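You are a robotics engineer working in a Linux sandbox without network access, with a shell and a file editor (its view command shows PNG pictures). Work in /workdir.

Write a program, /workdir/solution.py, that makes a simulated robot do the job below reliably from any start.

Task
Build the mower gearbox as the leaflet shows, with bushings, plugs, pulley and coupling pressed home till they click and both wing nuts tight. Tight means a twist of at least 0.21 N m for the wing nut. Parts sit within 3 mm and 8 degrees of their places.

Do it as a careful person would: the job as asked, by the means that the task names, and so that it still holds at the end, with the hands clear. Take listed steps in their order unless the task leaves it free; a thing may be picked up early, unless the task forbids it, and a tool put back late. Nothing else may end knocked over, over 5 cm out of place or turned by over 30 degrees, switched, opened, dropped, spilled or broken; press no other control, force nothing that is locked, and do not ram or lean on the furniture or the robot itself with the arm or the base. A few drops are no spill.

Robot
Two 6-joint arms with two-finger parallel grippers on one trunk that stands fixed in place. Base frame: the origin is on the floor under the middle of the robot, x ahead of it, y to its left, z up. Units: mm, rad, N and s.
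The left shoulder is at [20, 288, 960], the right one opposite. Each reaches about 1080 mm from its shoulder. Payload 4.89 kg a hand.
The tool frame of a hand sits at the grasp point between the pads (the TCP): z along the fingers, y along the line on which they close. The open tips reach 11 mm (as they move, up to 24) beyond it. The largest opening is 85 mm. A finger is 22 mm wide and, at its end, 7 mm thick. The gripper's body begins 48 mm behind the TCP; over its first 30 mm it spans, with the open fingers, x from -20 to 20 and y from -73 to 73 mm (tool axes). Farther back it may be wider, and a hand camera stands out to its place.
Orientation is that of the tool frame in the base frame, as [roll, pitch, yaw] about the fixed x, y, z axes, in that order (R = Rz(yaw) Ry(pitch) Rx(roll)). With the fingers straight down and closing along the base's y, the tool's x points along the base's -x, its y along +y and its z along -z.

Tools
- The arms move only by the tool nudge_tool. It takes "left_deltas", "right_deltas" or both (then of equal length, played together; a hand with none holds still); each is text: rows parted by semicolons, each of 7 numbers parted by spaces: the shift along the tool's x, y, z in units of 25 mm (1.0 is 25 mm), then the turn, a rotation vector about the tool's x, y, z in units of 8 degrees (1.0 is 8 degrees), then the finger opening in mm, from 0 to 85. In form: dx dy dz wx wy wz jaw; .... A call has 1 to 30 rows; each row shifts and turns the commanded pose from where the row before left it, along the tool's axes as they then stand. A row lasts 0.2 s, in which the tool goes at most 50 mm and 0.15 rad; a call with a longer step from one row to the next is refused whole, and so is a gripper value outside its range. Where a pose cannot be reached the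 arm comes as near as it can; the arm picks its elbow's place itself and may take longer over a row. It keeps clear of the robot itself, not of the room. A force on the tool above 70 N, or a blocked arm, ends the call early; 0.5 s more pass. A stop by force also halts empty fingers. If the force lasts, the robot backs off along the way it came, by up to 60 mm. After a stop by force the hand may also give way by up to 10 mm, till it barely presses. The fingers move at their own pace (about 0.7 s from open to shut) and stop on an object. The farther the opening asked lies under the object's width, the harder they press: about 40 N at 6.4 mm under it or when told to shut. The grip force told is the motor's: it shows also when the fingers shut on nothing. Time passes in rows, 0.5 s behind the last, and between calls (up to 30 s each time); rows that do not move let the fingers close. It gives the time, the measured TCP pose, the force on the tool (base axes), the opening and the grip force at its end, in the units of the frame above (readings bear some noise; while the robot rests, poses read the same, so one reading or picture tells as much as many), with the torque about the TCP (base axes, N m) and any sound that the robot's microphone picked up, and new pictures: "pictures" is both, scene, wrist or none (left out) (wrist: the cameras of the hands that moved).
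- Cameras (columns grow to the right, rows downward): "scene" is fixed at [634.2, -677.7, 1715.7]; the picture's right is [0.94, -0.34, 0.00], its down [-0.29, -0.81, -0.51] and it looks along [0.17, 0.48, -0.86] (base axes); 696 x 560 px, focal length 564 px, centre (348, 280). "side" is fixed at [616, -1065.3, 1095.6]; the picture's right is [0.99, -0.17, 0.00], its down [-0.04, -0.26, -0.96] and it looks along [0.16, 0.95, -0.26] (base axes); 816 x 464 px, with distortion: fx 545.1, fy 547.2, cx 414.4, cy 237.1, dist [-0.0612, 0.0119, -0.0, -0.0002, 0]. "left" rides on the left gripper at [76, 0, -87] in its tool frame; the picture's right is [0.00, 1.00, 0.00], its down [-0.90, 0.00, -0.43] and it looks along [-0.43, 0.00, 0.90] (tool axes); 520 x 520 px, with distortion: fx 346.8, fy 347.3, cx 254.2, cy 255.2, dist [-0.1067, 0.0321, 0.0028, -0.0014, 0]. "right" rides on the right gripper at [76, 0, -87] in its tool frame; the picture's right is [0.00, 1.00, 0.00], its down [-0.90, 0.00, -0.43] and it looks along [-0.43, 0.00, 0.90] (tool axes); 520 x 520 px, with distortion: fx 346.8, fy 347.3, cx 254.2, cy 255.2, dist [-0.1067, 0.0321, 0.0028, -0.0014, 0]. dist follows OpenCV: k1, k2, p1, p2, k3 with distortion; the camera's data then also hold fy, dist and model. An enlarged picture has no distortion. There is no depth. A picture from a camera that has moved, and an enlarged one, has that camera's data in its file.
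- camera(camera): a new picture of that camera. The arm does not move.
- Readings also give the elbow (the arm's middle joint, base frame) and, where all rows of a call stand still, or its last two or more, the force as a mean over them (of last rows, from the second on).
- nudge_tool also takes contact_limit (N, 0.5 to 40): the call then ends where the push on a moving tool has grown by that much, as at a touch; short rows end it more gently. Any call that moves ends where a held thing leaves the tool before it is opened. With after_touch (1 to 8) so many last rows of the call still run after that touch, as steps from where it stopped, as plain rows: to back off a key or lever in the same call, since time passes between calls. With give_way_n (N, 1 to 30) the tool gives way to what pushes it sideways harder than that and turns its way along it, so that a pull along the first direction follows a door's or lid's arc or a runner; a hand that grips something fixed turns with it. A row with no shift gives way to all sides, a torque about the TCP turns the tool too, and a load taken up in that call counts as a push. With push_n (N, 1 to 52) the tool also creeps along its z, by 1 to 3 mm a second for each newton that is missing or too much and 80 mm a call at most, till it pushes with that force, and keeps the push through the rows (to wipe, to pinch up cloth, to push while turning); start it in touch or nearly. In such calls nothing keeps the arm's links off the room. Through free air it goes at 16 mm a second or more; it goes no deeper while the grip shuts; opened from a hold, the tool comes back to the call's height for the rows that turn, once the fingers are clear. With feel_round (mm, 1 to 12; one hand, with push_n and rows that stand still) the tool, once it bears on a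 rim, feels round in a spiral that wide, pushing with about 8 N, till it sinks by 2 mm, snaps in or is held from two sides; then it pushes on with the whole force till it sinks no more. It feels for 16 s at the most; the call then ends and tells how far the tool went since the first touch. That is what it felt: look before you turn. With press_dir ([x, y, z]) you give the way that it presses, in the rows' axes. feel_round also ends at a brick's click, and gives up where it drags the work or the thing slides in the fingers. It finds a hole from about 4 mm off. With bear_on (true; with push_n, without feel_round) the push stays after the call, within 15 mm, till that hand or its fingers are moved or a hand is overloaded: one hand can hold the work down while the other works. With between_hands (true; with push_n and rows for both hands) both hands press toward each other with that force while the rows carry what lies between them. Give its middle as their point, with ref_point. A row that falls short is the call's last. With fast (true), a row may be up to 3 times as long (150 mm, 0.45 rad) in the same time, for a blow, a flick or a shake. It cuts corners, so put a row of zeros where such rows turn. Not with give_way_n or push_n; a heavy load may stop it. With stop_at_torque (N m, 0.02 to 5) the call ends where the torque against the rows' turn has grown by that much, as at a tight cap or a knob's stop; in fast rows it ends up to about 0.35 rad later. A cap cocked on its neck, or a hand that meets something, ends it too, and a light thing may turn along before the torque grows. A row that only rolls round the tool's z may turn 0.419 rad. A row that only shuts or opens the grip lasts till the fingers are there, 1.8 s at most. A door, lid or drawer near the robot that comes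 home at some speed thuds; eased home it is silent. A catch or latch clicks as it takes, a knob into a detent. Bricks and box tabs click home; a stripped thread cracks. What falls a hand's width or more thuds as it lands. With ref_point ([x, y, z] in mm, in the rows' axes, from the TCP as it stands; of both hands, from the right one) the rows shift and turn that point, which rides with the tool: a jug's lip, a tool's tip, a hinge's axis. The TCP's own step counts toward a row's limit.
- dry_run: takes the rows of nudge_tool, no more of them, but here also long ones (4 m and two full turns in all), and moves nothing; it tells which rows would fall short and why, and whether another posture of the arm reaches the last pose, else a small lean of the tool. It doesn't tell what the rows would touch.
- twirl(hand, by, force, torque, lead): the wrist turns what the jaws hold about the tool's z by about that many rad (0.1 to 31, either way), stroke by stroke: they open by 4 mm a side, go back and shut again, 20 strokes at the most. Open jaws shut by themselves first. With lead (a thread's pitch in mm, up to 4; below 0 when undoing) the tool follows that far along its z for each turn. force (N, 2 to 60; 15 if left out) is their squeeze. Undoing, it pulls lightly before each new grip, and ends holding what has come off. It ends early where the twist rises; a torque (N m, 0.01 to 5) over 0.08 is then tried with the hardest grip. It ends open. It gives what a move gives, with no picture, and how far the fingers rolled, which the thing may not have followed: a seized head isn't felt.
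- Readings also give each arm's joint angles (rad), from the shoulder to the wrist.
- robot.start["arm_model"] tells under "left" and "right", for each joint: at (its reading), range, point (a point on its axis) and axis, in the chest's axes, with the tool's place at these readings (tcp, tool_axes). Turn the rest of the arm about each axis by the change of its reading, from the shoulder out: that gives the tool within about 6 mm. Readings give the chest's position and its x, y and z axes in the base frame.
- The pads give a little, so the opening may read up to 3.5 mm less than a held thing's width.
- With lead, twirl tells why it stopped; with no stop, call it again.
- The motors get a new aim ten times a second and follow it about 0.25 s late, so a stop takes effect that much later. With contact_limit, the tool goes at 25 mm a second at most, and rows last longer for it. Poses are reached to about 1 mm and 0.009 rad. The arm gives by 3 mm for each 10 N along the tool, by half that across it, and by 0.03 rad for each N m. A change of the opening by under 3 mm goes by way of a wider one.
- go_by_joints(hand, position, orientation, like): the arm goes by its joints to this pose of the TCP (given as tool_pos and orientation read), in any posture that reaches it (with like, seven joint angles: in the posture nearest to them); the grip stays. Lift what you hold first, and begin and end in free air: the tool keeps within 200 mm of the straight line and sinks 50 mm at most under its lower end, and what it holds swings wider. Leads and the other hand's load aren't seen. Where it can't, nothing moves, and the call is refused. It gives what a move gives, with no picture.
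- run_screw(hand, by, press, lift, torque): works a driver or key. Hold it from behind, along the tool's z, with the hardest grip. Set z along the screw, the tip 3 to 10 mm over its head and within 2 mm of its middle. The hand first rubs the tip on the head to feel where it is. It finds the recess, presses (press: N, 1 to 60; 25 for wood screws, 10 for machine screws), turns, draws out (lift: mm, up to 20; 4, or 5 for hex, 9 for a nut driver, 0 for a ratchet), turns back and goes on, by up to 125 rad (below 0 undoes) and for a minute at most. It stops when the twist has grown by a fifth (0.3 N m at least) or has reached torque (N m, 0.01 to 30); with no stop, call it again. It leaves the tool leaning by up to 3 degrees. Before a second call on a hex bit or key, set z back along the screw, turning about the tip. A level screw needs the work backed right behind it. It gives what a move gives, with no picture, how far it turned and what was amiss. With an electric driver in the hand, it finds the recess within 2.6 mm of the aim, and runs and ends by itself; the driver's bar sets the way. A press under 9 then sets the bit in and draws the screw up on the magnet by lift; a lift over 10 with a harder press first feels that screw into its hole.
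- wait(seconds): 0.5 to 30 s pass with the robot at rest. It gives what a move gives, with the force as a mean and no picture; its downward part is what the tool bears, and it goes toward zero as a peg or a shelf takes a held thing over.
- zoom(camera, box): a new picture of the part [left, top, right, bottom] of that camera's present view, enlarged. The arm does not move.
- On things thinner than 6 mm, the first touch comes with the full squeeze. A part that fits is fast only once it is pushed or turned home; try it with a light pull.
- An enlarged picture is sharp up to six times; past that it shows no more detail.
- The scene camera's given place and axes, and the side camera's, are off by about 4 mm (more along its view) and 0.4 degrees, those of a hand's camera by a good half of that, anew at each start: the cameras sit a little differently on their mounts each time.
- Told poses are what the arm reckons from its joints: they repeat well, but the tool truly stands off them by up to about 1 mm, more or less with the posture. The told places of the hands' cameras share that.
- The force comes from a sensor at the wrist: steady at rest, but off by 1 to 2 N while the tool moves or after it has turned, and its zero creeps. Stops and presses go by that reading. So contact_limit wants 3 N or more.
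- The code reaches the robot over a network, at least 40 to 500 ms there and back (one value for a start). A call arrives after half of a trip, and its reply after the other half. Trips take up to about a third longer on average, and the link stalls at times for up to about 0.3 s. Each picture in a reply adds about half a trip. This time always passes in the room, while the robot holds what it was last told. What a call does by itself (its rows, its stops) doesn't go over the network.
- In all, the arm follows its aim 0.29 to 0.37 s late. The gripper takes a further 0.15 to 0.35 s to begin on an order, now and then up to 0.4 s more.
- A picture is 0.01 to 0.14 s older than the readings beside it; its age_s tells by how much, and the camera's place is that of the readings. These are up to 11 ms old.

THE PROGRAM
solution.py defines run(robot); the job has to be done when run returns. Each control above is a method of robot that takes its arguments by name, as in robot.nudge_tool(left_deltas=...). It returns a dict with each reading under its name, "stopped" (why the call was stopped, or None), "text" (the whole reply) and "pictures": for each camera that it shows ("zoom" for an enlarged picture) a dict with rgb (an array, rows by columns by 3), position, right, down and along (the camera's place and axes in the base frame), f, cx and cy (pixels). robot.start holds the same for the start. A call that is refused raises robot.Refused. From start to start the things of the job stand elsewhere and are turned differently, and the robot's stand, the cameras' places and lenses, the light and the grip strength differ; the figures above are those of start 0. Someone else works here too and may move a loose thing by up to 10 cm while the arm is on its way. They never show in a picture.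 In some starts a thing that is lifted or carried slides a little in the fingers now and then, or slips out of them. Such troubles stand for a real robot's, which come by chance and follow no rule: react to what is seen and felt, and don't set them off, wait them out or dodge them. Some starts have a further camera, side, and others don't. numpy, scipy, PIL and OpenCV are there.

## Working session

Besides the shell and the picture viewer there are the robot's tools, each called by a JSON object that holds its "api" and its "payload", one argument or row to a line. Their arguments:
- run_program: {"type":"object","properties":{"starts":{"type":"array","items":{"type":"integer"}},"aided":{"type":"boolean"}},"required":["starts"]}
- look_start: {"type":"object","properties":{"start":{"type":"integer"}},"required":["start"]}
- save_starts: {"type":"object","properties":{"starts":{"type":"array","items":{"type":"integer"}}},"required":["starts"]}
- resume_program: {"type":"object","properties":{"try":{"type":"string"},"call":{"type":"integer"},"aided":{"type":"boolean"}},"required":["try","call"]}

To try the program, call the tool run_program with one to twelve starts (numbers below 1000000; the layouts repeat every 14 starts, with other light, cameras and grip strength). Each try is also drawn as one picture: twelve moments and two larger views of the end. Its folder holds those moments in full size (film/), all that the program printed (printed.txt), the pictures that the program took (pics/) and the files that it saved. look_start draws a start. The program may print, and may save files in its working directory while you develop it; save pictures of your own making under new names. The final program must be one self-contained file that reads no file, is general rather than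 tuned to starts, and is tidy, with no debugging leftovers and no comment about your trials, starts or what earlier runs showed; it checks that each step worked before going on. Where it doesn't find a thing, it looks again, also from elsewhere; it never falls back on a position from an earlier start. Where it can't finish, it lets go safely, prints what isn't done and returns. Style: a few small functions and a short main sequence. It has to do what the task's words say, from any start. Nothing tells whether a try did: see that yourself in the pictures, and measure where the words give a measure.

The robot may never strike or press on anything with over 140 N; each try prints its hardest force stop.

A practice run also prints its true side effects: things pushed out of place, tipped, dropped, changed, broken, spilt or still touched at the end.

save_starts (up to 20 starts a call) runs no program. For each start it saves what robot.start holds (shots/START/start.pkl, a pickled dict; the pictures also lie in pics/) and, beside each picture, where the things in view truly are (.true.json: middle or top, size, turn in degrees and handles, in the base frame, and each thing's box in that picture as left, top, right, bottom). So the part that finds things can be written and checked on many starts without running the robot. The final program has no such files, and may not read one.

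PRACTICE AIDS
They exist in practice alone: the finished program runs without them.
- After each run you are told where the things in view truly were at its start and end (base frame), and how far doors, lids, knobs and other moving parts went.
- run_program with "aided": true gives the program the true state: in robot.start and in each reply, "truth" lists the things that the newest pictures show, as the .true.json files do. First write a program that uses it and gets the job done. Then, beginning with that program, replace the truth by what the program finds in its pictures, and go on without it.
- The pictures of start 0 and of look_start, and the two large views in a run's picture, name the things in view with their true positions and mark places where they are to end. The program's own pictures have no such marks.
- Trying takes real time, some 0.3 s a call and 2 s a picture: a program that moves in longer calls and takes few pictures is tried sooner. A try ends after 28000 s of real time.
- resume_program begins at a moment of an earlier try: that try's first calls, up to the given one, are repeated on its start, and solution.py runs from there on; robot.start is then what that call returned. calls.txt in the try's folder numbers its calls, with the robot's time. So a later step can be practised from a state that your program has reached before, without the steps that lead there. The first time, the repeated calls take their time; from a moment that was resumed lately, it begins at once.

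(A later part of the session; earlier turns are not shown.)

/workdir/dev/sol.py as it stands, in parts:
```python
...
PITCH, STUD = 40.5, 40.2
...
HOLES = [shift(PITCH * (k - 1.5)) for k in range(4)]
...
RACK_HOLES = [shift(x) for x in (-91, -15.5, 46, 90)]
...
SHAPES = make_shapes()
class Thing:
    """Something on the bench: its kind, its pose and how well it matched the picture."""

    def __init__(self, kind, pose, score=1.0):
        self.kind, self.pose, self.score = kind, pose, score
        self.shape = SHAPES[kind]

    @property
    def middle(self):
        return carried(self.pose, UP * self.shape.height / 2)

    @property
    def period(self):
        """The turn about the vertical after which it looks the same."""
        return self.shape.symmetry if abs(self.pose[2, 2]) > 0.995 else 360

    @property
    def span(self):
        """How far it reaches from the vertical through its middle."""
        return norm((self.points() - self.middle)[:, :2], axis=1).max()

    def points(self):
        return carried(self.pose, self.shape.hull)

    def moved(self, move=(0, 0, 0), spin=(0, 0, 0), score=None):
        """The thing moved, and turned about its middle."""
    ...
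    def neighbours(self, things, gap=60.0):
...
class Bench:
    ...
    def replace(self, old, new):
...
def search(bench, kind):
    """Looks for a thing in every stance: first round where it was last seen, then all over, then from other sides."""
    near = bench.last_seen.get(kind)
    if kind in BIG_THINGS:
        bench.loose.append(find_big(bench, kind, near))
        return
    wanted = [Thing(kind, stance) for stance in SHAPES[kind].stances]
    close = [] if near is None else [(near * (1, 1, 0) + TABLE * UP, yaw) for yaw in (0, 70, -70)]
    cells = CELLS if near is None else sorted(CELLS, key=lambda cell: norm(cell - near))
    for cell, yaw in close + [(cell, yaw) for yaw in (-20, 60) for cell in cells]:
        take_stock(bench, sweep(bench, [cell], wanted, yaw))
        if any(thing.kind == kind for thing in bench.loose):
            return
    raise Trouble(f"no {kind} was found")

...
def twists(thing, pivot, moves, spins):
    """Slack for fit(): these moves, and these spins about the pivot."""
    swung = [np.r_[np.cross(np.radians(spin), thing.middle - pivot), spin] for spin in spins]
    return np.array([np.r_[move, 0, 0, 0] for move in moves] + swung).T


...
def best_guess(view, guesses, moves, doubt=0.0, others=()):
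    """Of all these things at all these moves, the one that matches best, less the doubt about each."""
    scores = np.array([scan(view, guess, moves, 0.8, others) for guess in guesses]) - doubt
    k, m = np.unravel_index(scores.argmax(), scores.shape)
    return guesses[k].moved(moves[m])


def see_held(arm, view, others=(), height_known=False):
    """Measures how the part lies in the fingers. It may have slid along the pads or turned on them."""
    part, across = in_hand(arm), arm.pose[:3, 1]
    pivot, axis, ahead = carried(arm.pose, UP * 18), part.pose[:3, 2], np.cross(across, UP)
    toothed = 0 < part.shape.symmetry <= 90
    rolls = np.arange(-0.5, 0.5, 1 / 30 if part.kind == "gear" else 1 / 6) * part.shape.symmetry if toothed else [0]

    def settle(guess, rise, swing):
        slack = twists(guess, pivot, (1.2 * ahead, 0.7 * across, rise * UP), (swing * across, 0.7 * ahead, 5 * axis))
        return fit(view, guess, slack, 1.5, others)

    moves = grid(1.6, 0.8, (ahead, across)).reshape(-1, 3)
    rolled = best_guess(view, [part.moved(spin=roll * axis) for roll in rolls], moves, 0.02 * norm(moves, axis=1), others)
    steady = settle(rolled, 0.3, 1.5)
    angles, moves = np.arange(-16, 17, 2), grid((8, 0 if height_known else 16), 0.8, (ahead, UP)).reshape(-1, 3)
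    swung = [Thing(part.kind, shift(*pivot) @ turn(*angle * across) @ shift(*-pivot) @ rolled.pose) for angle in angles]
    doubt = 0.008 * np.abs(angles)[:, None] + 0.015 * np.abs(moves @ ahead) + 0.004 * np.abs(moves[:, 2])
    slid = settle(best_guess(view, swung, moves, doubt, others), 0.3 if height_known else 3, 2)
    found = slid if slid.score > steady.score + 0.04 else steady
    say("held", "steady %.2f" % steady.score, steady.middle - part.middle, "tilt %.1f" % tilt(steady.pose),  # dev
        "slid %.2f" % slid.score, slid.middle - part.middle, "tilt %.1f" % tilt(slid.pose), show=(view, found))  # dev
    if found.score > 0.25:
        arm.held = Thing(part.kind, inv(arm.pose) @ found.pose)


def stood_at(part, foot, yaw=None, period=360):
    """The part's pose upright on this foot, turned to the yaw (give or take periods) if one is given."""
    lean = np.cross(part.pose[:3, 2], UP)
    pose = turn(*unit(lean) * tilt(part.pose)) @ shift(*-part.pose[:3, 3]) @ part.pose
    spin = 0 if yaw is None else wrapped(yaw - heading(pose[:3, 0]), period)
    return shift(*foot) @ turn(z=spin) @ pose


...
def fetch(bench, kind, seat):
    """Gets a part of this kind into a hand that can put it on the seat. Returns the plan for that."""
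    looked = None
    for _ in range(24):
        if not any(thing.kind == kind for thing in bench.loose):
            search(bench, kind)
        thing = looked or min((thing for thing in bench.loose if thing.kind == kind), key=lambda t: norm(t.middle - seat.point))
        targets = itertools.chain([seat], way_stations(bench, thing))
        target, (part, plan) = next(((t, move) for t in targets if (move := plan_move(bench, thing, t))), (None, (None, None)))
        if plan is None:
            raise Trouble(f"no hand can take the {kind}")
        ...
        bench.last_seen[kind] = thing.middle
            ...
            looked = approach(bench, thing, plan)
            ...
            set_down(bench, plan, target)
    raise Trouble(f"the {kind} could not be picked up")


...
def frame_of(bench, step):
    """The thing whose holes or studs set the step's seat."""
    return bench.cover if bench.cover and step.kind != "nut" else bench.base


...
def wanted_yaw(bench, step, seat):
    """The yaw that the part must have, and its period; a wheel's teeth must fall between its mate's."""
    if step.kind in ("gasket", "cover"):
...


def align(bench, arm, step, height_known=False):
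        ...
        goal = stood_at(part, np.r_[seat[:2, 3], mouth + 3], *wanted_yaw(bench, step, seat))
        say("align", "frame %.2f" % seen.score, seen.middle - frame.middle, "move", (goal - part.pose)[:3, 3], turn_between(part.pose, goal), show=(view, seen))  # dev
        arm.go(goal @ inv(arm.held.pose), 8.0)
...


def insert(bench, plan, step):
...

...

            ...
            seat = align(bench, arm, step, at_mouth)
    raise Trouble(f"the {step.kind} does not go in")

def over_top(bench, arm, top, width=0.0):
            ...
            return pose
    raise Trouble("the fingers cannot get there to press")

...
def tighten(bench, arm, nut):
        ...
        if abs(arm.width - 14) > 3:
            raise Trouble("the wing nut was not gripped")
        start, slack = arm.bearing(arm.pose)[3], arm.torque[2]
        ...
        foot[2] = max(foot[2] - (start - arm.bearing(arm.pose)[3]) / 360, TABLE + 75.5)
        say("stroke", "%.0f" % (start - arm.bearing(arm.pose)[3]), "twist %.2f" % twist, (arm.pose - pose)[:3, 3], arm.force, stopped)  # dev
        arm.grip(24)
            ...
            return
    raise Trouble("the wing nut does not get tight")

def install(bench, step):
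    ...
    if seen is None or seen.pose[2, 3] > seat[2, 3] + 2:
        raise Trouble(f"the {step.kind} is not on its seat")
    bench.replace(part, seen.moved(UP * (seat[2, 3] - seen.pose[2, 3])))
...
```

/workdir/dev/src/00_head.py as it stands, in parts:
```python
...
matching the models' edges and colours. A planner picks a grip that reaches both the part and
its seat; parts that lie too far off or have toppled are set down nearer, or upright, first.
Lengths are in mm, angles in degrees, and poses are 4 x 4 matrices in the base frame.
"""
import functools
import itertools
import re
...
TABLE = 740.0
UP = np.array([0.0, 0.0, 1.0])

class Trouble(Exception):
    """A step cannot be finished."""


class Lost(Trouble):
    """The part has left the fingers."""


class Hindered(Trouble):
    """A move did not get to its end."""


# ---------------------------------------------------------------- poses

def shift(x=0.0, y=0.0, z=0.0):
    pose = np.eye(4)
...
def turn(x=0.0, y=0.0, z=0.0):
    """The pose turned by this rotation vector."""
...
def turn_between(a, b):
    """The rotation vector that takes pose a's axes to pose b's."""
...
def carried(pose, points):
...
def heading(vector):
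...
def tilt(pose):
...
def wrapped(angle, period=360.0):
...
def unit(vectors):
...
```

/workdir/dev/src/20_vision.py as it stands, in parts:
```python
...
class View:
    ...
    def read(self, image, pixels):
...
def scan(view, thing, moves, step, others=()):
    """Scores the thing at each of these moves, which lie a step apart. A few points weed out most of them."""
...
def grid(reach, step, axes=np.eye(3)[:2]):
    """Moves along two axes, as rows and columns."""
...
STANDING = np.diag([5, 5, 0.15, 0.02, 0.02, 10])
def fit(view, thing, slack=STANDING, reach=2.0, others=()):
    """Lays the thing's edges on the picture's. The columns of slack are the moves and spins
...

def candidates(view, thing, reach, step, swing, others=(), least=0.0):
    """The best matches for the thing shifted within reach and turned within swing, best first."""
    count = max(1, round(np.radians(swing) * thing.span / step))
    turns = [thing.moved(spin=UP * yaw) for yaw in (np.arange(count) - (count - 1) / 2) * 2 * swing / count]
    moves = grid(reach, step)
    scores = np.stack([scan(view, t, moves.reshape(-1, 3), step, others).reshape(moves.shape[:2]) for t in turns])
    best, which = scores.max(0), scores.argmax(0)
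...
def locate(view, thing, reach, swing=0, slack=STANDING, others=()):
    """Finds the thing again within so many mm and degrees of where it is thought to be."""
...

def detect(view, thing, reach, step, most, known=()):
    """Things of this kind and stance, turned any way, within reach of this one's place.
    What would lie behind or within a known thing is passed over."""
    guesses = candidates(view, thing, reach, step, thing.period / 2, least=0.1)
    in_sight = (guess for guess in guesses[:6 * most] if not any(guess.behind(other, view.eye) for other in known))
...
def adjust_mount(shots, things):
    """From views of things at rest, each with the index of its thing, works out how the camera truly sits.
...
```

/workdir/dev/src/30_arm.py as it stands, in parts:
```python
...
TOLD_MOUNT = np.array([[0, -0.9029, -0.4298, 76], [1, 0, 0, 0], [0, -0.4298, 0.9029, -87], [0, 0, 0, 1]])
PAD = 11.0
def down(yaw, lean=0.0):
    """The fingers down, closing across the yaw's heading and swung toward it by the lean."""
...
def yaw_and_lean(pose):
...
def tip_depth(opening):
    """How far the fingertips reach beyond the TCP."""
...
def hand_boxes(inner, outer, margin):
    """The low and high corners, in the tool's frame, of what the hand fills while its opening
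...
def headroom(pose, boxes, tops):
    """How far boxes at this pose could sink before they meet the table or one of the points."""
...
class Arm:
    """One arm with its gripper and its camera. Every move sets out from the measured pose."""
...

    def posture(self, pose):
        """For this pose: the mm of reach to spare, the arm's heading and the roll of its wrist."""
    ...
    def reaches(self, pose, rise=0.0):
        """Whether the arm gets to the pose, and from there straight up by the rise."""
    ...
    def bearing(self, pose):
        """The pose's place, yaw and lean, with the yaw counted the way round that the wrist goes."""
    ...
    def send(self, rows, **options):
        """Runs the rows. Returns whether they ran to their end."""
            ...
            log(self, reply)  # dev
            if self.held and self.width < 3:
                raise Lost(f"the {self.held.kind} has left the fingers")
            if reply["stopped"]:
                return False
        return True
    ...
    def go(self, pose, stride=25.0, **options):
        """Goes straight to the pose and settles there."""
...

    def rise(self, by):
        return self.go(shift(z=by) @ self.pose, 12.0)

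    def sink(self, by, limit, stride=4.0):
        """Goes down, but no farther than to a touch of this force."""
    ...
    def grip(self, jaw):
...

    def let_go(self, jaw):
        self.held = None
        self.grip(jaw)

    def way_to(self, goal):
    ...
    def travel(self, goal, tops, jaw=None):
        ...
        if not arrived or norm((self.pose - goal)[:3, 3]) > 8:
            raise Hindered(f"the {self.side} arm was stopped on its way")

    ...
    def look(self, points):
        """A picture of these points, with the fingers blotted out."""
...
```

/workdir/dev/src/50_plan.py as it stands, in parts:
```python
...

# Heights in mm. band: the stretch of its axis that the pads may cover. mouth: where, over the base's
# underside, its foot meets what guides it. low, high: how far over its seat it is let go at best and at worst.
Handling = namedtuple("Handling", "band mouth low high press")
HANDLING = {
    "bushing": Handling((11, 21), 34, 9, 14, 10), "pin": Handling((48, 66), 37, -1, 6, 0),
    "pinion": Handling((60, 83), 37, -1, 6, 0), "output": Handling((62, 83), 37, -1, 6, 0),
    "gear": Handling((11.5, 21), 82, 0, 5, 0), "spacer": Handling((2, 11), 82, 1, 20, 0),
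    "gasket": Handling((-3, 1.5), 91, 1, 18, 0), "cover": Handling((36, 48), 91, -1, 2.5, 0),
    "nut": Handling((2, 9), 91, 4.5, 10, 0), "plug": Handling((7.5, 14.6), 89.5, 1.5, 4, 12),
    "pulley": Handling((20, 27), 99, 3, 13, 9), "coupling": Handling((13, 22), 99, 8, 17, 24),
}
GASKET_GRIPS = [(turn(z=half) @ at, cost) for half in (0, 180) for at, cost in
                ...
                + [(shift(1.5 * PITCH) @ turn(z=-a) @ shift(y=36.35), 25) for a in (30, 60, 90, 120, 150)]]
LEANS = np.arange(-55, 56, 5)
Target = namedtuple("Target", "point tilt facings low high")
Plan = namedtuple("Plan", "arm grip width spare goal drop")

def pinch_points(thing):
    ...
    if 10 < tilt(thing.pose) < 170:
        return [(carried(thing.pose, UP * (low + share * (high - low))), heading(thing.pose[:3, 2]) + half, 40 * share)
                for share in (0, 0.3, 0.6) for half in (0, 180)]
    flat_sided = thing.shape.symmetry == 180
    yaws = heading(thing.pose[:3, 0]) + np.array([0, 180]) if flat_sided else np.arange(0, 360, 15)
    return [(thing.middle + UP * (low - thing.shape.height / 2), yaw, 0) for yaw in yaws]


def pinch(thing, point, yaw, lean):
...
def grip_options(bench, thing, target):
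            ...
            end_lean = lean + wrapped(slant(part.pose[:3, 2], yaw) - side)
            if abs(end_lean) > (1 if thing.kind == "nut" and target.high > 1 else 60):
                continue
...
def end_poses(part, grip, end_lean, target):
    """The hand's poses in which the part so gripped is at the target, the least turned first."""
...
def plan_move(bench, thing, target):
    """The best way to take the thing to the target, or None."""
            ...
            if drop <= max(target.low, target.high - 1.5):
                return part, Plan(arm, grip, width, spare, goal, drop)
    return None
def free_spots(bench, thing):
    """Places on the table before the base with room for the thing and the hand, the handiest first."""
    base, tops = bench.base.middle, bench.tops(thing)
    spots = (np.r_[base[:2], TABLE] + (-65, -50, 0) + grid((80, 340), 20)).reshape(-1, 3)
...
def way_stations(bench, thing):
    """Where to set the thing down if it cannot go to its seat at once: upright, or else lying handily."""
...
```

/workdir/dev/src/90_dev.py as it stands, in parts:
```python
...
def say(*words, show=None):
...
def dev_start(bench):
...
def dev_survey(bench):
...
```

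```bash
cd /workdir/dev; cp -r src src_032
python - <<'EOF'
import re
def sub(path, old, new, count=1):
    s=open(path).read(); assert old in s, (path, old); open(path,'w').write(s.replace(old,new,count))

sub('src/00_head.py','''class Trouble(Exception):
    """A step cannot be finished."""


class Lost(Trouble):
    """The part has left the fingers."""


class Hindered(Trouble):
    """A move did not get to its end."""
''','''class Trouble(Exception):
    """The job cannot be finished."""


class Mishap(Trouble):
    """Something went wrong that is worth another try."""


class Lost(Mishap):
    """The part has left the fingers."""

    def __init__(self, part):
        super().__init__(f"the {part.kind} has left the fingers")
        self.part = part
''')

# vision: draped search
sub('src/20_vision.py','''def candidates(view, thing, reach, step, swing, others=(), least=0.0):
    """The best matches for the thing shifted within reach and turned within swing, best first."""
    count = max(1, round(np.radians(swing) * thing.span / step))
    turns = [thing.moved(spin=UP * yaw) for yaw in (np.arange(count) - (count - 1) / 2) * 2 * swing / count]
    moves = grid(reach, step)
''','''def floor(places, things):
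    """How high over the table the things rise at each of these places."""
    points = np.vstack([thing.points() for thing in things])
    near = cKDTree(points[:, :2]).query(places[..., :2], 24, distance_upper_bound=5)[1]
    return np.r_[points[:, 2] - TABLE, 0][near].max(-1)


def candidates(view, thing, reach, step, swing, others=(), least=0.0, upon=()):
    """The best matches for the thing shifted within reach and turned within swing, best first.
    Where it comes over one of the things in upon, it is taken to lie on that."""
    count = max(1, round(np.radians(swing) * thing.span / step))
    turns = [thing.moved(spin=UP * yaw) for yaw in (np.arange(count) - (count - 1) / 2) * 2 * swing / count]
    moves = grid(reach, step)
    if upon:
        moves[..., 2] = floor(thing.middle + moves, upon)
''')
sub('src/20_vision.py','def detect(view, thing, reach, step, most, known=()):','def detect(view, thing, reach, step, most, known=(), upon=()):')
sub('src/20_vision.py','thing.period / 2, least=0.1)','thing.period / 2, least=0.1, upon=upon)')

# arm
sub('src/30_arm.py','''            if self.held and self.width < 3:
                raise Lost(f"the {self.held.kind} has left the fingers")
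''','''            if self.held and self.width < 3:
                part, self.held = self.load, None
                raise Lost(part)
''')
sub('src/30_arm.py','raise Hindered(','raise Mishap(')
sub('src/30_arm.py','''    def posture(self, pose):''','''    @property
    def load(self):
        """The held part as it lies in the base frame."""
        return Thing(self.held.kind, self.pose @ self.held.pose)

    def hold(self, part):
        self.held = Thing(part.kind, inv(self.pose) @ part.pose)

    def posture(self, pose):''')
sub('src/30_arm.py','''    def rise(self, by):
''','''    def carry(self, pose):
        """Brings the held part straight to this pose."""
        return self.go(pose @ inv(self.held.pose), 8.0)

    def roll(self, angle, stride, **options):
        """Turns the fingers clockwise, as seen from above."""
        count = int(abs(angle) / stride) + 1
        return self.send([[0, 0, 0, 0, 0, angle / count / 8, self.jaw]] * count, **options)

    def rise(self, by):
''')
sub('src/30_arm.py','''    def let_go(self, jaw):
        self.held = None
        self.grip(jaw)
''','''    def let_go(self):
        self.held = None
        self.grip(min(self.width + 8, 85))
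''')

# planner
sub('src/50_plan.py','''# Heights in mm. band: the stretch of its axis that the pads may cover. mouth: where, over the base's
# underside, its foot meets what guides it. low, high: how far over its seat it is let go at best and at worst.
Handling = namedtuple("Handling", "band mouth low high press")
HANDLING = {
    "bushing": Handling((11, 21), 34, 9, 14, 10), "pin": Handling((48, 66), 37, -1, 6, 0),
    "pinion": Handling((60, 83), 37, -1, 6, 0), "output": Handling((62, 83), 37, -1, 6, 0),
    "gear": Handling((11.5, 21), 82, 0, 5, 0), "spacer": Handling((2, 11), 82, 1, 20, 0),
    "gasket": Handling((-3, 1.5), 91, 1, 18, 0), "cover": Handling((36, 48), 91, -1, 2.5, 0),
    "nut": Handling((2, 9), 91, 4.5, 10, 0), "plug": Handling((7.5, 14.6), 89.5, 1.5, 4, 12),
    "pulley": Handling((20, 27), 99, 3, 13, 9), "coupling": Handling((13, 22), 99, 8, 17, 24),
}''','''# band: the stretch of the part's axis that the pads may cover. mouth: where, over the table, its foot meets
# what guides it. low, high: how far over its seat it is let go at best and at worst. press: the force that
# clicks it home. gap: how far the fingertips part to press on it without touching a pin in its middle.
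Handling = namedtuple("Handling", "band mouth low high press gap", defaults=(0, 0))
HANDLING = {
    "bushing": Handling((11, 21), 34, 9, 14, press=10, gap=13),
    "pinion": Handling((60, 83), 37, -1, 6),
    "pin": Handling((48, 66), 37, -1, 6),
    "gear": Handling((11.5, 21), 82, 0, 5, gap=14),
    "spacer": Handling((2, 11), 82, 1, 20, gap=13),
    "output": Handling((62, 83), 37, -1, 6),
    "gasket": Handling((-3, 1.5), 91, 1, 18),
    "cover": Handling((36, 48), 91, -1, 2.5),
    "nut": Handling((2, 14), 91, 4.5, 10),
    "plug": Handling((7.5, 14.6), 89.5, 1.5, 4, press=12),
    "pulley": Handling((20, 27), 99, 3, 13, press=9),
    "coupling": Handling((13, 22), 99, 8, 17, press=24),
}''')
sub('src/50_plan.py','''Plan = namedtuple("Plan", "arm grip width spare goal drop")''','''Plan = namedtuple("Plan", "part target arm grip width spare goal drop")''')
sub('src/50_plan.py','''        return [(carried(thing.pose, UP * (low + share * (high - low))), heading(thing.pose[:3, 2]) + half, 40 * share)
                for share in (0, 0.3, 0.6) for half in (0, 180)]
    flat_sided = thing.shape.symmetry == 180
    yaws = heading(thing.pose[:3, 0]) + np.array([0, 180]) if flat_sided else np.arange(0, 360, 15)
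    return [(thing.middle + UP * (low - thing.shape.height / 2), yaw, 0) for yaw in yaws]
''','''        return [(carried(thing.pose, UP * (low + share * (high - low))), heading(thing.pose[:3, 2]) + half, 40 * share)
                for share in ((0.8,) if thing.kind == "nut" else (0, 0.3, 0.6)) for half in (0, 180)]
    point = thing.middle + UP * (low - thing.shape.height / 2)
    if thing.shape.symmetry == 180:
        return [(point, heading(thing.pose[:3, 0]) + yaw, yaw % 180 / 2) for yaw in (0, 90, 180, 270)]
    return [(point, yaw, 0) for yaw in range(0, 360, 15)]
''')
sub('src/50_plan.py','''            if abs(end_lean) > (1 if thing.kind == "nut" and target.high > 1 else 60):''','''            if abs(end_lean) > LEANS[-1]:''')
sub('src/50_plan.py','LEANS = np.arange(-55, 56, 5)','LEANS = np.arange(-65, 66, 5)')
sub('src/50_plan.py','return part, Plan(arm, grip, width, spare, goal, drop)','return Plan(part, target, arm, grip, width, spare, goal, drop)')
s=open('src/50_plan.py').read()
s+='''

def plan_for(bench, thing, seat):
    """The plan that takes the thing to its seat, or else to a way station."""
    plan = plan_move(bench, thing, seat)
    for target in () if plan else way_stations(bench, thing):
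        plan = plan or plan_move(bench, thing, target)
    if plan is None:
        raise Trouble(f"no hand can take the {thing.kind}")
    say("plan", thing, plan.arm.side, yaw_and_lean(plan.grip), yaw_and_lean(plan.goal), (plan.width, plan.spare, plan.drop), "seat" if plan.target is seat else plan.target.point)  # dev
    return plan
'''
open('src/50_plan.py','w').write(s)
EOF
cat > src/40_bench.py <<'EOF'

# ---------------------------------------------------------------- the bench

COUNTS = {"bushing": 4, "pinion": 1, "pin": 2, "gear": 2, "spacer": 2, "output": 1, "gasket": 1, "cover": 1,
          "nut": 2, "plug": 2, "pulley": 1, "coupling": 1}
BIG_THINGS = {  # where to look first, the pose to try there, and how far the thing may be turned from it
    "base": ((870, -200), turn(z=-90), 25), "rack": ((930, -330), turn(z=-90), 45),
    "leaflet": ((1050, -50), np.eye(4), 25), "gasket": ((900, 200), shift(z=14), 90), "cover": ((800, 220), np.eye(4), 90),
}
SMALL_THINGS = [Thing(kind, np.eye(4)) for kind in COUNTS if kind not in ("pin", *BIG_THINGS)]
CELLS = [np.array([x, y, TABLE]) for row, y in enumerate((-570, -360, -150, 60, 270))
         for x in (690, 860, 1030)[::1 - 2 * (row % 2)]]
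SEEN = 0.38


class Bench:
    """The arms and all that is known to be on the table."""

    def __init__(self, robot):
        self.sounds = Counter()
        self.arms = [Arm(robot, side, self.sounds) for side in ("right", "left")]
        self.busy = None
        self.fixtures = {}   # by kind: what stays where it is
        self.built = {}      # by step: the parts on their seats
        self.loose = []      # the parts still to be taken
        self.ghosts = []     # what a closer look or a grip has shown not to be there
        self.last_seen = {}  # by kind: where a missing part was

    @property
    def fixed(self):
        return [*self.fixtures.values(), *self.built.values()]

    @property
    def things(self):
        return self.fixed + self.loose

    def missing(self, kind):
        return sum(thing.kind == kind for thing in self.things) < COUNTS[kind]

    def forget(self, thing):
        self.loose.remove(thing)
        self.ghosts.append(thing)
        self.last_seen.setdefault(thing.kind, thing.middle)

    def tops(self, but=None):
        """The highest point over each bit of the table that something covers."""
        points = np.vstack([[0, 0, 0]] + [thing.points() for thing in self.things if thing is not but])
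        points = points[np.argsort(-points[:, 2])]
        return points[np.unique(np.round(points[:, :2] / 2) @ (1, 4096), return_index=True)[1]]

    def travel(self, arm, goal, jaw=None):
        """Takes the arm to the goal, once the other one is out of the way."""
        for other in self.arms:
            if other is not arm and self.busy is not arm:
                other.travel(other.home, self.tops())
        self.busy = arm
        arm.travel(goal, self.tops(), jaw)

    def hover(self, arm, pose, jaw, least):
        """Takes the hand over this pose, clear of all that it will pass between."""
        clear = headroom(pose, hand_boxes(0, jaw, 5), self.tops())
        self.travel(arm, shift(z=max(least, 16 - clear)) @ pose, jaw)


def square(centre, reach):
    return centre + grid(reach, reach).reshape(-1, 3)


def on_table(point):
    return np.r_[point[:2], TABLE]


def viewpoint(bench, point, distance, yaw, lean, arms):
    """An arm and a pose, near this yaw and lean, from which its camera has the point in the middle."""
    arms = arms or sorted(bench.arms, key=lambda arm: norm(point - arm.shoulder) - 60 * (arm is bench.busy))
    tops, boxes = bench.tops(), hand_boxes(85, 85, 5)
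    changes = itertools.product((0, -25, 25, -50, 50), range(0, 41, 8), range(len(arms)), (0, 30, 60))
    for more_yaw, more_lean, k, farther in sorted(changes, key=lambda change: np.abs(change) @ (1, 1, 20, 0.2)):
        axes = down(yaw + more_yaw, lean + more_lean)
        pose = shift(*point - (axes @ TOLD_MOUNT @ shift(z=distance + farther))[:3, 3]) @ axes
        if arms[k].reaches(pose) and headroom(pose, boxes, tops) > 12:
            return arms[k], pose
    return None, None


def look_at(bench, point, distance, reach, yaw=0.0, lean=0.0, arms=None):
    """A view of the square round the point, or None where no camera gets there."""
    arm, pose = viewpoint(bench, point, distance, yaw, lean, arms)
    if arm is None:
        return None
    with contextlib.suppress(Mishap):
        bench.travel(arm, pose, 85)
        return arm.look(point + square(0, reach) @ (arm.pose @ TOLD_MOUNT)[:3, :3].T)


def find_big(bench, kind):
    """Finds one of the large things in a wide view, from elsewhere if that leaves doubt."""
    place, stance, swing = BIG_THINGS[kind]
    place = on_table(bench.last_seen.get(kind, place))
    stances = [stance, np.eye(4)] if kind == "gasket" and kind in bench.last_seen else [stance]
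    best = Thing(kind, stance, 0.0)
    for move, yaw in (((0, 0, 0), 0), ((-120, -80, 0), 20), ((0, 150, 0), -25), ((0, -150, 0), 25), ((80, 0, 0), -25)):
        view = look_at(bench, place + move, 520, 300, yaw, 8)
        guesses = [guess for stance in stances if view
                   for guess in candidates(view, Thing(kind, shift(*place) @ stance), 220, 6, swing, least=0.15)[:3]]
        best = max([best] + [locate(view, locate(view, guess, 9, 3), 4) for guess in guesses], key=lambda thing: thing.score)
        say("big", best)  # dev
        if best.score > 0.45:
            break
    if best.score < 0.3:
        raise Trouble(f"the {kind} was not found")
    return best


def calibrate(bench, arm, things):
    """Looks at the things from all sides to learn how the arm's camera sits; the base comes first.
    Returns the things as measured, with the base standing where it was known to."""
    outlooks = [(205, yaw, 0) for yaw in (-135, -45, 45, 135)] + [(260, 0, 28), (420, 0, 0)]
    shots = []
    for k, thing in reversed(list(enumerate(things))):
        for distance, yaw, lean in outlooks if k == len(things) - 1 else outlooks[1:3]:
            view = look_at(bench, on_table(thing.middle) + 35 * UP, distance, 80, yaw, lean, [arm])
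            shots += [(view, k)] if view else []
    arm.mount, measured = adjust_mount(shots, things)
    offset = (things[0].pose - measured[0].pose)[:3, 3] * (UP if len(things) == 1 else 1)
    arm.offset += offset
    arm.pose = shift(*offset) @ arm.pose
    say("mount", arm.side, arm.mount[:3, 3], turn_between(np.eye(4), arm.mount), offset, len(shots))  # dev
    return [thing.moved(offset) for thing in measured]


def same_spot(a, b):
    return norm((a.middle - b.middle)[:2]) < 0.8 * max(a.span, b.span, 10)


def take_stock(bench, found):
    """Adds the best of what was found to the loose things, but none twice and none too many."""
    for thing in sorted(found, key=lambda thing: -thing.score - 0.2 * (thing.kind == "gear")):
        alike = [other for other in bench.ghosts + bench.fixed
                 if other.kind == thing.kind and abs(other.pose[:3, 2] @ thing.pose[:3, 2]) > 0.85]
        taken = thing.neighbours(bench.loose + alike, 0)
        if thing.score > SEEN and bench.missing(thing.kind) and not any(same_spot(thing, other) for other in taken):
            bench.loose.append(thing)
            say("stock", thing) if bench.built or bench.ghosts or bench.last_seen else None  # dev


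def sweep(bench, cells, wanted, yaw, known, upon=()):
    """Looks over the cells for the wanted things, each given in a stance at the origin."""
    found = []
    for cell in cells:
        view = look_at(bench, cell, 420, 143, yaw)
        for thing in wanted if view else ():
            found += detect(view, Thing(thing.kind, shift(*cell) @ thing.pose), 135, 2.2, COUNTS[thing.kind] + 1, known, upon)
    return found


def search(bench, kind):
    """Looks for a missing part in every stance: round where it was last seen, then all over,
    and at last for everything anew, from another side."""
    say("search", kind, bench.last_seen.get(kind))  # dev
    if kind in BIG_THINGS:
        bench.loose.append(find_big(bench, kind))
        return
    wanted = [Thing(kind, stance) for stance in SHAPES[kind].stances + [shift(z=-12)] * (kind == "pin")]
    near = on_table(bench.last_seen.get(kind, CELLS[4]))
    cells = sorted(CELLS, key=lambda cell: norm(cell - near))
    for cell, yaw in [(near, yaw) for yaw in (0, 70, -70)] + [(cell, -20) for cell in cells]:
        take_stock(bench, sweep(bench, [cell], wanted, yaw, bench.things, bench.fixed))
        if not bench.missing(kind):
            return
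    found = sweep(bench, CELLS, SMALL_THINGS + wanted, 60, bench.fixed)
    bench.loose, bench.ghosts = [thing for thing in bench.loose if thing.kind in ("pin", *BIG_THINGS)], []
    take_stock(bench, found)


def survey(bench):
    """Finds everything on the table and sets both cameras true."""
    (right, left), fixtures = bench.arms, bench.fixtures
    for kind in ("base", "rack", "leaflet"):
        fixtures[kind] = find_big(bench, kind)
    bench.loose = [Thing("pin", fixtures["rack"].pose @ hole @ shift(z=6)) for hole in RACK_HOLES[2:]]
    fixtures["base"] = calibrate(bench, right, [fixtures["base"]])[0]
    found = sweep(bench, CELLS[:9], SMALL_THINGS, 0, bench.things)
    bench.loose += [find_big(bench, "gasket"), find_big(bench, "cover")]
    fixtures["stand"] = Thing("stand", shift(z=-14) @ bench.loose[-2].pose)
    bench.loose[-1] = calibrate(bench, left, [fixtures["base"], bench.loose[-1]])[1]
    take_stock(bench, found + sweep(bench, CELLS[9:], SMALL_THINGS, 0, bench.things))
    for kind in filter(bench.missing, COUNTS):
        search(bench, kind)
EOF
cat > src/60_work.py <<'EOF'

# ---------------------------------------------------------------- handling

def twists(thing, pivot, moves, spins):
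    """Slack for fit(): these moves, and these spins about the pivot."""
    swung = [np.r_[np.cross(np.radians(spin), thing.middle - pivot), spin] for spin in spins]
    return np.array([np.r_[move, 0, 0, 0] for move in moves] + swung).T


def round_about(thing, margin):
    return (thing.points()[:, None] + margin * np.vstack([np.eye(3), -np.eye(3)])).reshape(-1, 3)


def look_closely(bench, plan, thing):
    """Takes the open hand over the thing. Returns the thing as it shows from there, or None if it is gone."""
    bench.hover(plan.arm, plan.grip, plan.width + 2 * plan.spare, 40)
    view = plan.arm.look(round_about(thing, 16))
    swing = thing.period / 2 if thing.period <= 90 else np.degrees(6 / max(thing.span, 15))
    slack = STANDING if thing.period < 360 else np.c_[np.diag([5, 5, 0.3, 1, 1, 10]), np.r_[0, 0, 0, 10 * thing.pose[:3, 2]]]
    found = locate(view, thing, 12, swing, slack, thing.neighbours(bench.things))
    say("close", found, found.middle - thing.middle, show=(view, found))  # dev
    if found.score < SEEN - 0.05:
        bench.forget(thing)
        return None
    bench.loose[bench.loose.index(thing)] = found
    bench.last_seen.pop(thing.kind, None)
    return found


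def pick(plan):
    """Goes down from over the part and grips it. Returns whether it is held."""
    arm = plan.arm
    on_the_table = headroom(plan.grip, hand_boxes(plan.width, plan.width, 0), np.zeros((1, 3))) < 1
    arm.go(shift(z=arm.pose[2, 3] - plan.grip[2, 3]) @ plan.grip)
    arm.go(shift(z=-1.2 * on_the_table) @ plan.grip, 5.0, contact_limit=10)
    if arm.pose[2, 3] < plan.grip[2, 3] + 2.5:
        arm.grip(0)
    say("picked", arm.width, plan.width, (arm.pose - plan.grip)[:3, 3])  # dev
    if arm.jaw == 0 and arm.width > 3 and abs(arm.width - plan.width) < 7:
        across = arm.pose[:3, 1]
        arm.hold(plan.part.moved(across * (across @ (arm.pose - plan.grip)[:3, 3])))
        return True
    arm.grip(min(max(plan.width, arm.width) + 2 * plan.spare, 85))
    arm.rise(50)
    return False


def best_guess(view, guesses, moves, doubt=0.0, others=()):
    """Of all these things at all these moves, the one that matches best, less the doubt about each."""
    scores = np.array([scan(view, guess, moves, 0.8, others) for guess in guesses]) - doubt
    k, m = np.unravel_index(scores.argmax(), scores.shape)
    return guesses[k].moved(moves[m])


def see_held(arm, view, others=(), height_known=False):
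    """Measures how the part lies in the fingers. It may have slid along the pads or turned on them."""
    part, across = arm.load, arm.pose[:3, 1]
    pivot, axis, ahead = carried(arm.pose, UP * 18), part.pose[:3, 2], np.cross(across, UP)
    toothed = 0 < part.shape.symmetry <= 90
    rolls = np.arange(-0.5, 0.5, 1 / 30 if part.kind == "gear" else 1 / 6) * part.shape.symmetry if toothed else [0]

    def settle(guess, rise, swing):
        slack = twists(guess, pivot, (1.2 * ahead, 0.7 * across, rise * UP), (swing * across, 0.7 * ahead, 5 * axis))
        return fit(view, guess, slack, 1.5, others)

    moves = grid(1.6, 0.8, (ahead, across)).reshape(-1, 3)
    rolled = best_guess(view, [part.moved(spin=roll * axis) for roll in rolls], moves, 0.02 * norm(moves, axis=1), others)
    steady = settle(rolled, 0.3, 1.5)
    angles, moves = np.arange(-16, 17, 2), grid((8, 0 if height_known else 16), 0.8, (ahead, UP)).reshape(-1, 3)
    swung = [Thing(part.kind, shift(*pivot) @ turn(*angle * across) @ shift(*-pivot) @ rolled.pose) for angle in angles]
    doubt = 0.008 * np.abs(angles)[:, None] + 0.015 * np.abs(moves @ ahead) + 0.004 * np.abs(moves[:, 2])
    slid = settle(best_guess(view, swung, moves, doubt, others), 0.3 if height_known else 3, 2)
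    found = slid if slid.score > steady.score + 0.04 else steady
    say("SLID" if found is slid else "held", "steady %.2f" % steady.score, steady.middle - part.middle, "tilt %.1f" % tilt(steady.pose),  # dev
        "slid %.2f" % slid.score, slid.middle - part.middle, "tilt %.1f" % tilt(slid.pose), show=(view, found))  # dev
    if found.score > 0.25:
        arm.hold(found)


def stood_at(part, foot, yaw=None, period=360):
    """The part's pose upright on this foot, turned to the yaw (give or take periods) if one is given."""
    lean = np.cross(part.pose[:3, 2], UP)
    pose = turn(*unit(lean) * tilt(part.pose)) @ shift(*-part.pose[:3, 3]) @ part.pose
    spin = 0 if yaw is None else wrapped(yaw - heading(pose[:3, 0]), period)
    return shift(*foot) @ turn(z=spin) @ pose


def set_down(bench, arm, goal, drop):
    """Puts the held part on the table; the goal is the hand's pose for that."""
    bench.travel(arm, shift(z=14) @ goal)
    see_held(arm, arm.look(round_about(arm.load, 10)))
    if tilt(arm.load.pose) < 25:
        arm.carry(stood_at(arm.load, arm.load.pose[:3, 3]))
    arm.sink(arm.load.points()[:, 2].min() - TABLE - drop, 5, 2.0)
    part = arm.load
    bench.loose.append(part.moved(UP * (TABLE - part.points()[:, 2].min())))
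    bench.ghosts.clear()
    say("set down", part)  # dev
    arm.let_go()


def empty_hand(bench):
    """Sets down what the hand may still hold, on a free spot, and lifts it clear."""
    arm = bench.busy
    if arm.held:
        arm.grip(0)
        lean, tops, boxes = yaw_and_lean(arm.pose)[1], bench.tops(), hand_boxes(arm.width, arm.width + 8, 2)
        goals = [goal for spot in free_spots(bench, arm.load)
                 for goal in end_poses(arm.load, arm.pose, lean, Target(spot, 0, None, 0, 0))]
        set_down(bench, arm, max(goals, key=lambda goal: (arm.reaches(goal, 60), min(headroom(goal, boxes, tops), 0))), -1)
    arm.rise(np.clip(TABLE + 180 - arm.pose[2, 3], 0, 60))


def is_over(arm, pose):
    return norm((arm.pose - pose)[:2, 3]) < 13 and norm(turn_between(arm.pose, pose)) < 14


def fetch(bench, kind, seat):
    """Gets a part of this kind into a hand that can put it on the seat. Returns the plan for that."""
    for _ in range(14):
        if bench.missing(kind):
            search(bench, kind)
        parts = [thing for thing in bench.loose if thing.kind == kind]
        if not parts:
            raise Trouble(f"no {kind} was found")
        thing = min(parts, key=lambda part: norm(part.middle - seat.point))
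        thing = look_closely(bench, plan_for(bench, thing, seat), thing)
        plan = thing and plan_for(bench, thing, seat)
        if not plan or not is_over(plan.arm, plan.grip):
            continue
        if not pick(plan):
            bench.forget(thing)
            continue
        bench.loose.remove(thing)
        if plan.target is seat:
            return plan
        set_down(bench, plan.arm, plan.goal, plan.drop)
    raise Trouble(f"the {kind} could not be picked up")


# ---------------------------------------------------------------- assembly

# A seat lies so far along the base from its middle (away from the yellow label), so far across, so high.
Step = namedtuple("Step", "kind along across height")
H1, H2, H3, H4 = (hole[0, 3] for hole in HOLES)
COVER = Step("cover", 0, 0, 41.5)
STEPS = [*(Step("bushing", hole, 0, 16) for hole in (H1, H2, H3, H4)),
         Step("pinion", H1, 0, 16), Step("pin", H2, 0, 16), Step("pin", H3, 0, 16),
         Step("gear", H2, 0, 37), Step("spacer", H3, 0, 37),
         Step("gear", H3, 0, 48),
         Step("spacer", H2, 0, 58), Step("output", H4, 0, 16),
         Step("gasket", 0, 0, 40), COVER,
         Step("nut", 0, -STUD, 75.5), Step("nut", 0, STUD, 75.5),
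         Step("plug", H2, 0, 83.5), Step("plug", H3, 0, 83.5), Step("pulley", H1, 0, 79.3), Step("coupling", H4, 0, 79.3)]
LIGHT_PRESS = 7.0
TIGHT = 0.42  # N m at the wrist: twice what the leaflet asks, as the sensor's zero creeps


def frame_of(bench, step):
    """The thing whose holes or studs set the step's seat."""
    base = bench.fixtures["base"]
    if COVER not in bench.built or step.kind in ("cover", "nut"):
        return base
    cover = bench.built[COVER]
    return Thing("cover", stood_at(cover, np.r_[cover.pose[:2, 3], TABLE + COVER.height], heading(base.pose[:3, 0])))


def seat_in(frame, step):
    seat = frame.pose @ shift(step.along, step.across)
    seat[2, 3] = TABLE + step.height
    return seat


def height_over_seat(part, step):
    return part.pose[2, 3] - TABLE - step.height


def wanted_yaw(bench, step, seat):
    """The yaw that the part must have, and its period; a wheel's teeth must fall between its mate's."""
    if step.kind in ("gasket", "cover"):
        return heading(seat[:3, 0]), 180
    if step.kind in ("gear", "output"):
        mate = [thing for thing in bench.fixed if thing.kind in ("pinion", "gear")][-1]
        way = heading(seat[:3, 3] - mate.middle)
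        return way + 180 - 18 * (heading(mate.pose[:3, 0]) - way) / 30, 18
    return None, 360


def align(bench, arm, step, height_known=False):
    """Brings the held part down to just over its seat's mouth, looking at both together on the way."""
    frame, mouth = frame_of(bench, step), TABLE + HANDLING[step.kind].mouth
    near = [thing for thing in frame.neighbours(bench.built.values(), 0) if thing.kind != frame.kind]
    for gap in (8, 4.5, 2):
        foot = np.r_[seat_in(frame, step)[:2, 3], min(mouth, TABLE + 75)]
        view = arm.look(np.vstack([round_about(arm.load, 8), square(foot, 28)]))
        see_held(arm, view, arm.load.neighbours(bench.fixed, 0), height_known)
        seen = fit(view, frame, np.diag([0.6, 0.6, 0.02, 0.001, 0.001, 0.1]), 1.5, [arm.load] + near)
        seat = seat_in(seen, step)
        goal = stood_at(arm.load, np.r_[seat[:2, 3], mouth + gap], *wanted_yaw(bench, step, seat))
        say("align", "frame %.2f" % seen.score, seen.middle - frame.middle, "move", (goal - arm.load.pose)[:3, 3], turn_between(arm.load.pose, goal), show=(view, seen))  # dev
        arm.carry(goal)


def insert(bench, plan, step):
    """Lowers the held part into its seat. Where it sticks, each touch lets it centre itself a little;
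    then it feels round, and then it is drawn back and aimed anew. Teeth on teeth are turned apart."""
    arm, how = plan.arm, HANDLING[step.kind]
    mouth = how.mouth - step.height
    bench.travel(arm, shift(z=mouth + 14) @ plan.goal)
    align(bench, arm, step)
    for attempt in range(15):
        arm.sink(height_over_seat(arm.load, step) - plan.drop, 7)
        over = height_over_seat(arm.load, step)
        say("sunk", over, arm.force)  # dev
        if over < how.high:
            return
        if step.kind in ("gear", "output") and over < 14:
            arm.rise(2.5)
            arm.carry(arm.load.moved(spin=UP * 3.5 * (attempt % 7 + 1) * (-1) ** attempt).pose)
        elif attempt % 5 == 2:
            arm.send([[0] * 6 + [arm.jaw]] * 3, push_n=7, feel_round=3, press_dir=list(-arm.pose[2, :3]))
        elif attempt % 5 == 3:
            at_mouth = abs(over - mouth) < 6
            if at_mouth:
                arm.hold(arm.load.moved(UP * (mouth - 0.5 - over)))
            arm.rise(mouth + 12 - height_over_seat(arm.load, step))
            align(bench, arm, step, at_mouth)
    raise Mishap(f"the {step.kind} does not go in")


def place(bench, step):
    """Fetches the step's part and leaves it on its seat."""
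    how, seat = HANDLING[step.kind], seat_in(frame_of(bench, step), step)
    facings = heading(seat[:3, 0]) + np.array([0, 180]) if step.kind in ("gasket", "cover") else None
    plan = fetch(bench, step.kind, Target(seat[:3, 3], 0, facings, how.low, how.high))
    insert(bench, plan, step)
    bench.built[step] = Thing(step.kind, stood_at(plan.arm.load, seat[:3, 3]))
    plan.arm.let_go()


def see_on_seat(bench, step, view):
    """How high, and turned which way, the step's part shows over its seat in this view."""
    part = bench.built[step]
    others = part.neighbours(bench.fixed, 0)
    part = part.moved(-UP * height_over_seat(part, step))
    period = part.period if part.period < 180 or part.kind == "nut" else 0
    turns = [part.moved(spin=UP * yaw) for yaw in np.arange(-period / 2, period / 2 + 0.1, 3)]
    moves = np.arange(-1.5, HANDLING[step.kind].mouth - step.height + 2, 0.75)[:, None] * UP
    guess = best_guess(view, turns, moves, 0.004 * np.minimum(moves[:, 2], 20), others)
    found = fit(view, guess, np.diag([0.1, 0.1, 2, 0.2, 0.2, 3]), 1.5, others)
    say("inspect", found, found.middle - part.middle, show=(view, found))  # dev
    return found


def inspect(bench, step):
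    """Looks whether the step's part is down on its seat; from other sides too if it does not seem so."""
    arm, part = bench.busy, bench.built[step]
    top = carried(part.pose, UP * part.shape.height)
    arm.rise(max(0, top[2] + 42 - arm.pose[2, 3]))
    box = np.vstack([part.points() - 4 * UP, part.points() + 14 * UP, square(top, 20)])
    views = itertools.chain([arm.look(box)], (look_at(bench, top, 200, part.shape.size + 25, yaw) for yaw in (0, 60)))
    best = Thing(step.kind, part.pose, 0.3)
    for view in filter(None, views):
        seen = see_on_seat(bench, step, view)
        best = seen if seen.score > best.score else best
        bench.built[step] = best
        if best is seen and height_over_seat(seen, step) < (10 if step.kind == "nut" else 2.2):
            return True
        if best is seen and HANDLING[step.kind].press and seen.score > 0.5:
            return False
    if best.score <= 0.3:
        bench.last_seen[step.kind] = bench.built.pop(step).middle
        raise Mishap(f"the {step.kind} is not on its seat")
    return False


def over_top(bench, top, gap):
    """An arm and a pose in which its fingertips, this far apart, rest on the point and have room."""
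    tops = bench.tops()
    tops = tops[norm(tops[:, :2] - top[:2], axis=1) > 26]
    arms = sorted(bench.arms, key=lambda arm: arm is not bench.busy)
    for lean, arm, more in itertools.product((0, 8, 16, 24), arms, (0, 30, -30, 60, -60, 90, -90, 135, -135, 180)):
        pose = shift(*top) @ down(yaw_and_lean(arm.pose)[0] + more, lean) @ shift(-PAD * (lean > 0), 0, -tip_depth(gap))
        if arm.reaches(pose, 60) and headroom(pose, hand_boxes(gap, gap, 2), tops) > 2:
            return arm, pose
    raise Trouble("the fingers cannot get there to press")


def press(bench, step, force):
    """Presses on the step's part with the fingertips, again as long as it gives."""
    part, gap = bench.built[step], HANDLING[step.kind].gap
    high = height_over_seat(part, step)
    arm, pose = over_top(bench, carried(part.pose, UP * (part.shape.height - high)), gap)
    bench.hover(arm, shift(z=high) @ pose, gap, 10)
    arm.go(shift(z=high + 4) @ pose, 5.0, contact_limit=6)
    for _ in range(4):
        before = arm.pose[2, 3]
        arm.go(shift(z=-2 - force / 1.75) @ pose, 2.0, contact_limit=force)
        say("pressed", step.kind, force, (arm.pose - pose)[:3, 3], arm.force, bench.sounds["snap"] - bench.sounds["pop"])  # dev
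        if arm.pose[2, 3] < max(pose[2, 3] + 1.5, 0) or arm.pose[2, 3] > before - 0.5:
            break
    arm.rise(45)


def all_clicked(bench):
    """Whether as many parts have snapped in, less those that have popped out, as are meant to."""
    return bench.sounds["snap"] - bench.sounds["pop"] >= sum(HANDLING[step.kind].press > 0 for step in bench.built)


def press_home(bench, step):
    """Presses the step's part until it clicks, and lightly on each hole's stack if something has popped out."""
    hidden = ("pin", "gasket", "cover", "nut") + ("gear", "spacer") * (COVER in bench.built)
    stacks = {other.along: other for other in bench.built}
    stacks.update({other.along: other for other in bench.built if other.kind not in hidden[:4]})
    for harder in (1, 1.4, 1.8):
        if HANDLING[step.kind].press:
            press(bench, step, min(harder * HANDLING[step.kind].press, 40))
        for other in sorted(stacks.values(), key=lambda other: abs(other.along - step.along)):
            if other.kind not in hidden and not all_clicked(bench):
                press(bench, other, harder * LIGHT_PRESS)
        if all_clicked(bench):
            return
    raise Trouble("a pressed part does not click home")


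def turn_nut(arm):
    """Turns the gripped nut by half a turn or until it is tight. Returns the angle, and whether it is."""
    start, zero = arm.bearing(arm.pose)[3], arm.torque[2]
    if not arm.roll(min(180, arm.posture(arm.pose)[2] + 150), 15.1, stop_at_torque=0.2, push_n=2):
        for count in range(12):
            if arm.torque[2] - zero > TIGHT or count > 3 and arm.torque[2] - zero < 0.15 or arm.posture(arm.pose)[2] < -168:
                break
            arm.roll(4, 5)
    angle, twist = start - arm.bearing(arm.pose)[3], arm.torque[2] - zero
    say("stroke", angle, "twist %.2f" % twist, arm.force)  # dev
    return angle, twist > TIGHT


def tighten(bench, step):
    """Runs the wing nut down its stud, grip by grip, until it is tight."""
    for stroke in range(26):
        nut = bench.built[step]
        poses = [shift(*nut.pose[:3, 3] + UP * (2.5 + tip_depth(14))) @ down(heading(nut.pose[:3, 0]) + half) for half in (0, 180)]
        arm = max(bench.arms, key=lambda arm: arm.posture(poses[0])[0])
        pose = max(poses, key=lambda pose: (arm.reaches(pose), arm.posture(pose)[2]))
        if stroke == 0:
            bench.hover(arm, pose, 24, 21)
        else:
            arm.rise(21)
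            arm.roll(arm.bearing(arm.pose)[3] - arm.bearing(pose)[3], 23)
            arm.go(shift(z=21) @ pose)
        arm.go(pose, 12.0)
        arm.grip(0)
        if abs(arm.width - 14) > 3:
            arm.grip(24)
            raise Mishap("the wing nut was not gripped")
        angle, tight = turn_nut(arm)
        foot = nut.pose[:3, 3] - UP * np.clip(height_over_seat(nut, step), 0, angle / 360)
        bench.built[step] = Thing("nut", stood_at(nut, foot, yaw_and_lean(arm.pose)[0]))
        arm.grip(24)
        if tight:
            return
    raise Mishap("the wing nut does not get tight")


def make_fast(bench, step):
    """Tightens or presses the placed part as it needs and checks it. One that stays high is taken again."""
    seated = inspect(bench, step)
    if step.kind == "nut" and seated:
        tighten(bench, step)
        seated = inspect(bench, step) and height_over_seat(bench.built[step], step) < 2.5
    elif HANDLING[step.kind].press:
        press_home(bench, step)
        seated = inspect(bench, step)
    elif not seated and step.kind != "gasket":
        press(bench, step, LIGHT_PRESS)
        seated = inspect(bench, step)
    if not seated:
        bench.loose.append(bench.built.pop(step))
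        raise Mishap(f"the {step.kind} does not go down on its seat")
    part = bench.built[step]
    bench.built[step] = part.moved(-UP * height_over_seat(part, step))
    if not all_clicked(bench):
        press_home(bench, step)


def note_loss(bench, step, part):
    """A part that has left the fingers right over its seat may well be on it; else it has to be searched for."""
    seat = seat_in(frame_of(bench, step), step)
    bench.ghosts.clear()
    bench.last_seen[part.kind] = part.middle
    if norm((part.pose - seat)[:2, 3]) < 4:
        bench.built[step] = Thing(part.kind, stood_at(part, seat[:3, 3]))


def install(bench, step):
    """Does one step of the leaflet, and does it over where it goes wrong."""
    say("STEP", step.kind)  # dev
    for attempt in range(8):
        try:
            if attempt:
                empty_hand(bench)
            if step not in bench.built:
                place(bench, step)
            return make_fast(bench, step)
        except Lost as lost:
            say("LOST", lost.part)  # dev
            note_loss(bench, step, lost.part)
        except Mishap as mishap:
            print(f"Trying again: {mishap}.")
    raise Trouble(f"the {step.kind} could not be seated")


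def stand_clear(bench):
    """Leaves the hands empty and away from the table."""
    with contextlib.suppress(Lost):
        empty_hand(bench)
    bench.travel(bench.busy, bench.busy.home, 85)


def run(robot):
    bench, to_do = Bench(robot), list(STEPS)
    dev_start(bench)  # dev
    try:
        survey(bench)
        dev_survey(bench)  # dev
        while to_do:
            install(bench, to_do[0])
            dev_after(bench, to_do[0])  # dev
            del to_do[0]
    except (Trouble, robot.Refused) as trouble:
        print(f"Stopped: {trouble}. Not done: {', '.join(step.kind for step in to_do)}.")
    dev_end(bench)  # dev
    with contextlib.suppress(Trouble, robot.Refused):
        stand_clear(bench)
EOF
python - <<'EOF'
def sub(path, old, new, count=1):
    s=open(path).read(); assert old in s, (path, old); open(path,'w').write(s.replace(old,new,count))
sub('src/00_head.py','import functools\n','import contextlib\nimport functools\n')
sub('src/50_plan.py','bench.base.middle','bench.fixtures["base"].middle')
EOF
cat >> src/90_dev.py <<'EOF'



def dev_after(bench, step):
    if step.kind == "nut" and step.across > 0:
        say("recheck first nut"); tighten(bench, step._replace(across=-STUD))


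def dev_end(bench):
    say("END", dict(bench.sounds), "cpu %.0f" % time.process_time())
EOF
cat build.sh; sh build.sh; python -c "import sol"
```

```text
#!/bin/sh
cd /workdir/dev; cat src/[0-9]*.py > sol.py; python3 -m py_compile sol.py && cp sol.py ../solution.py
```

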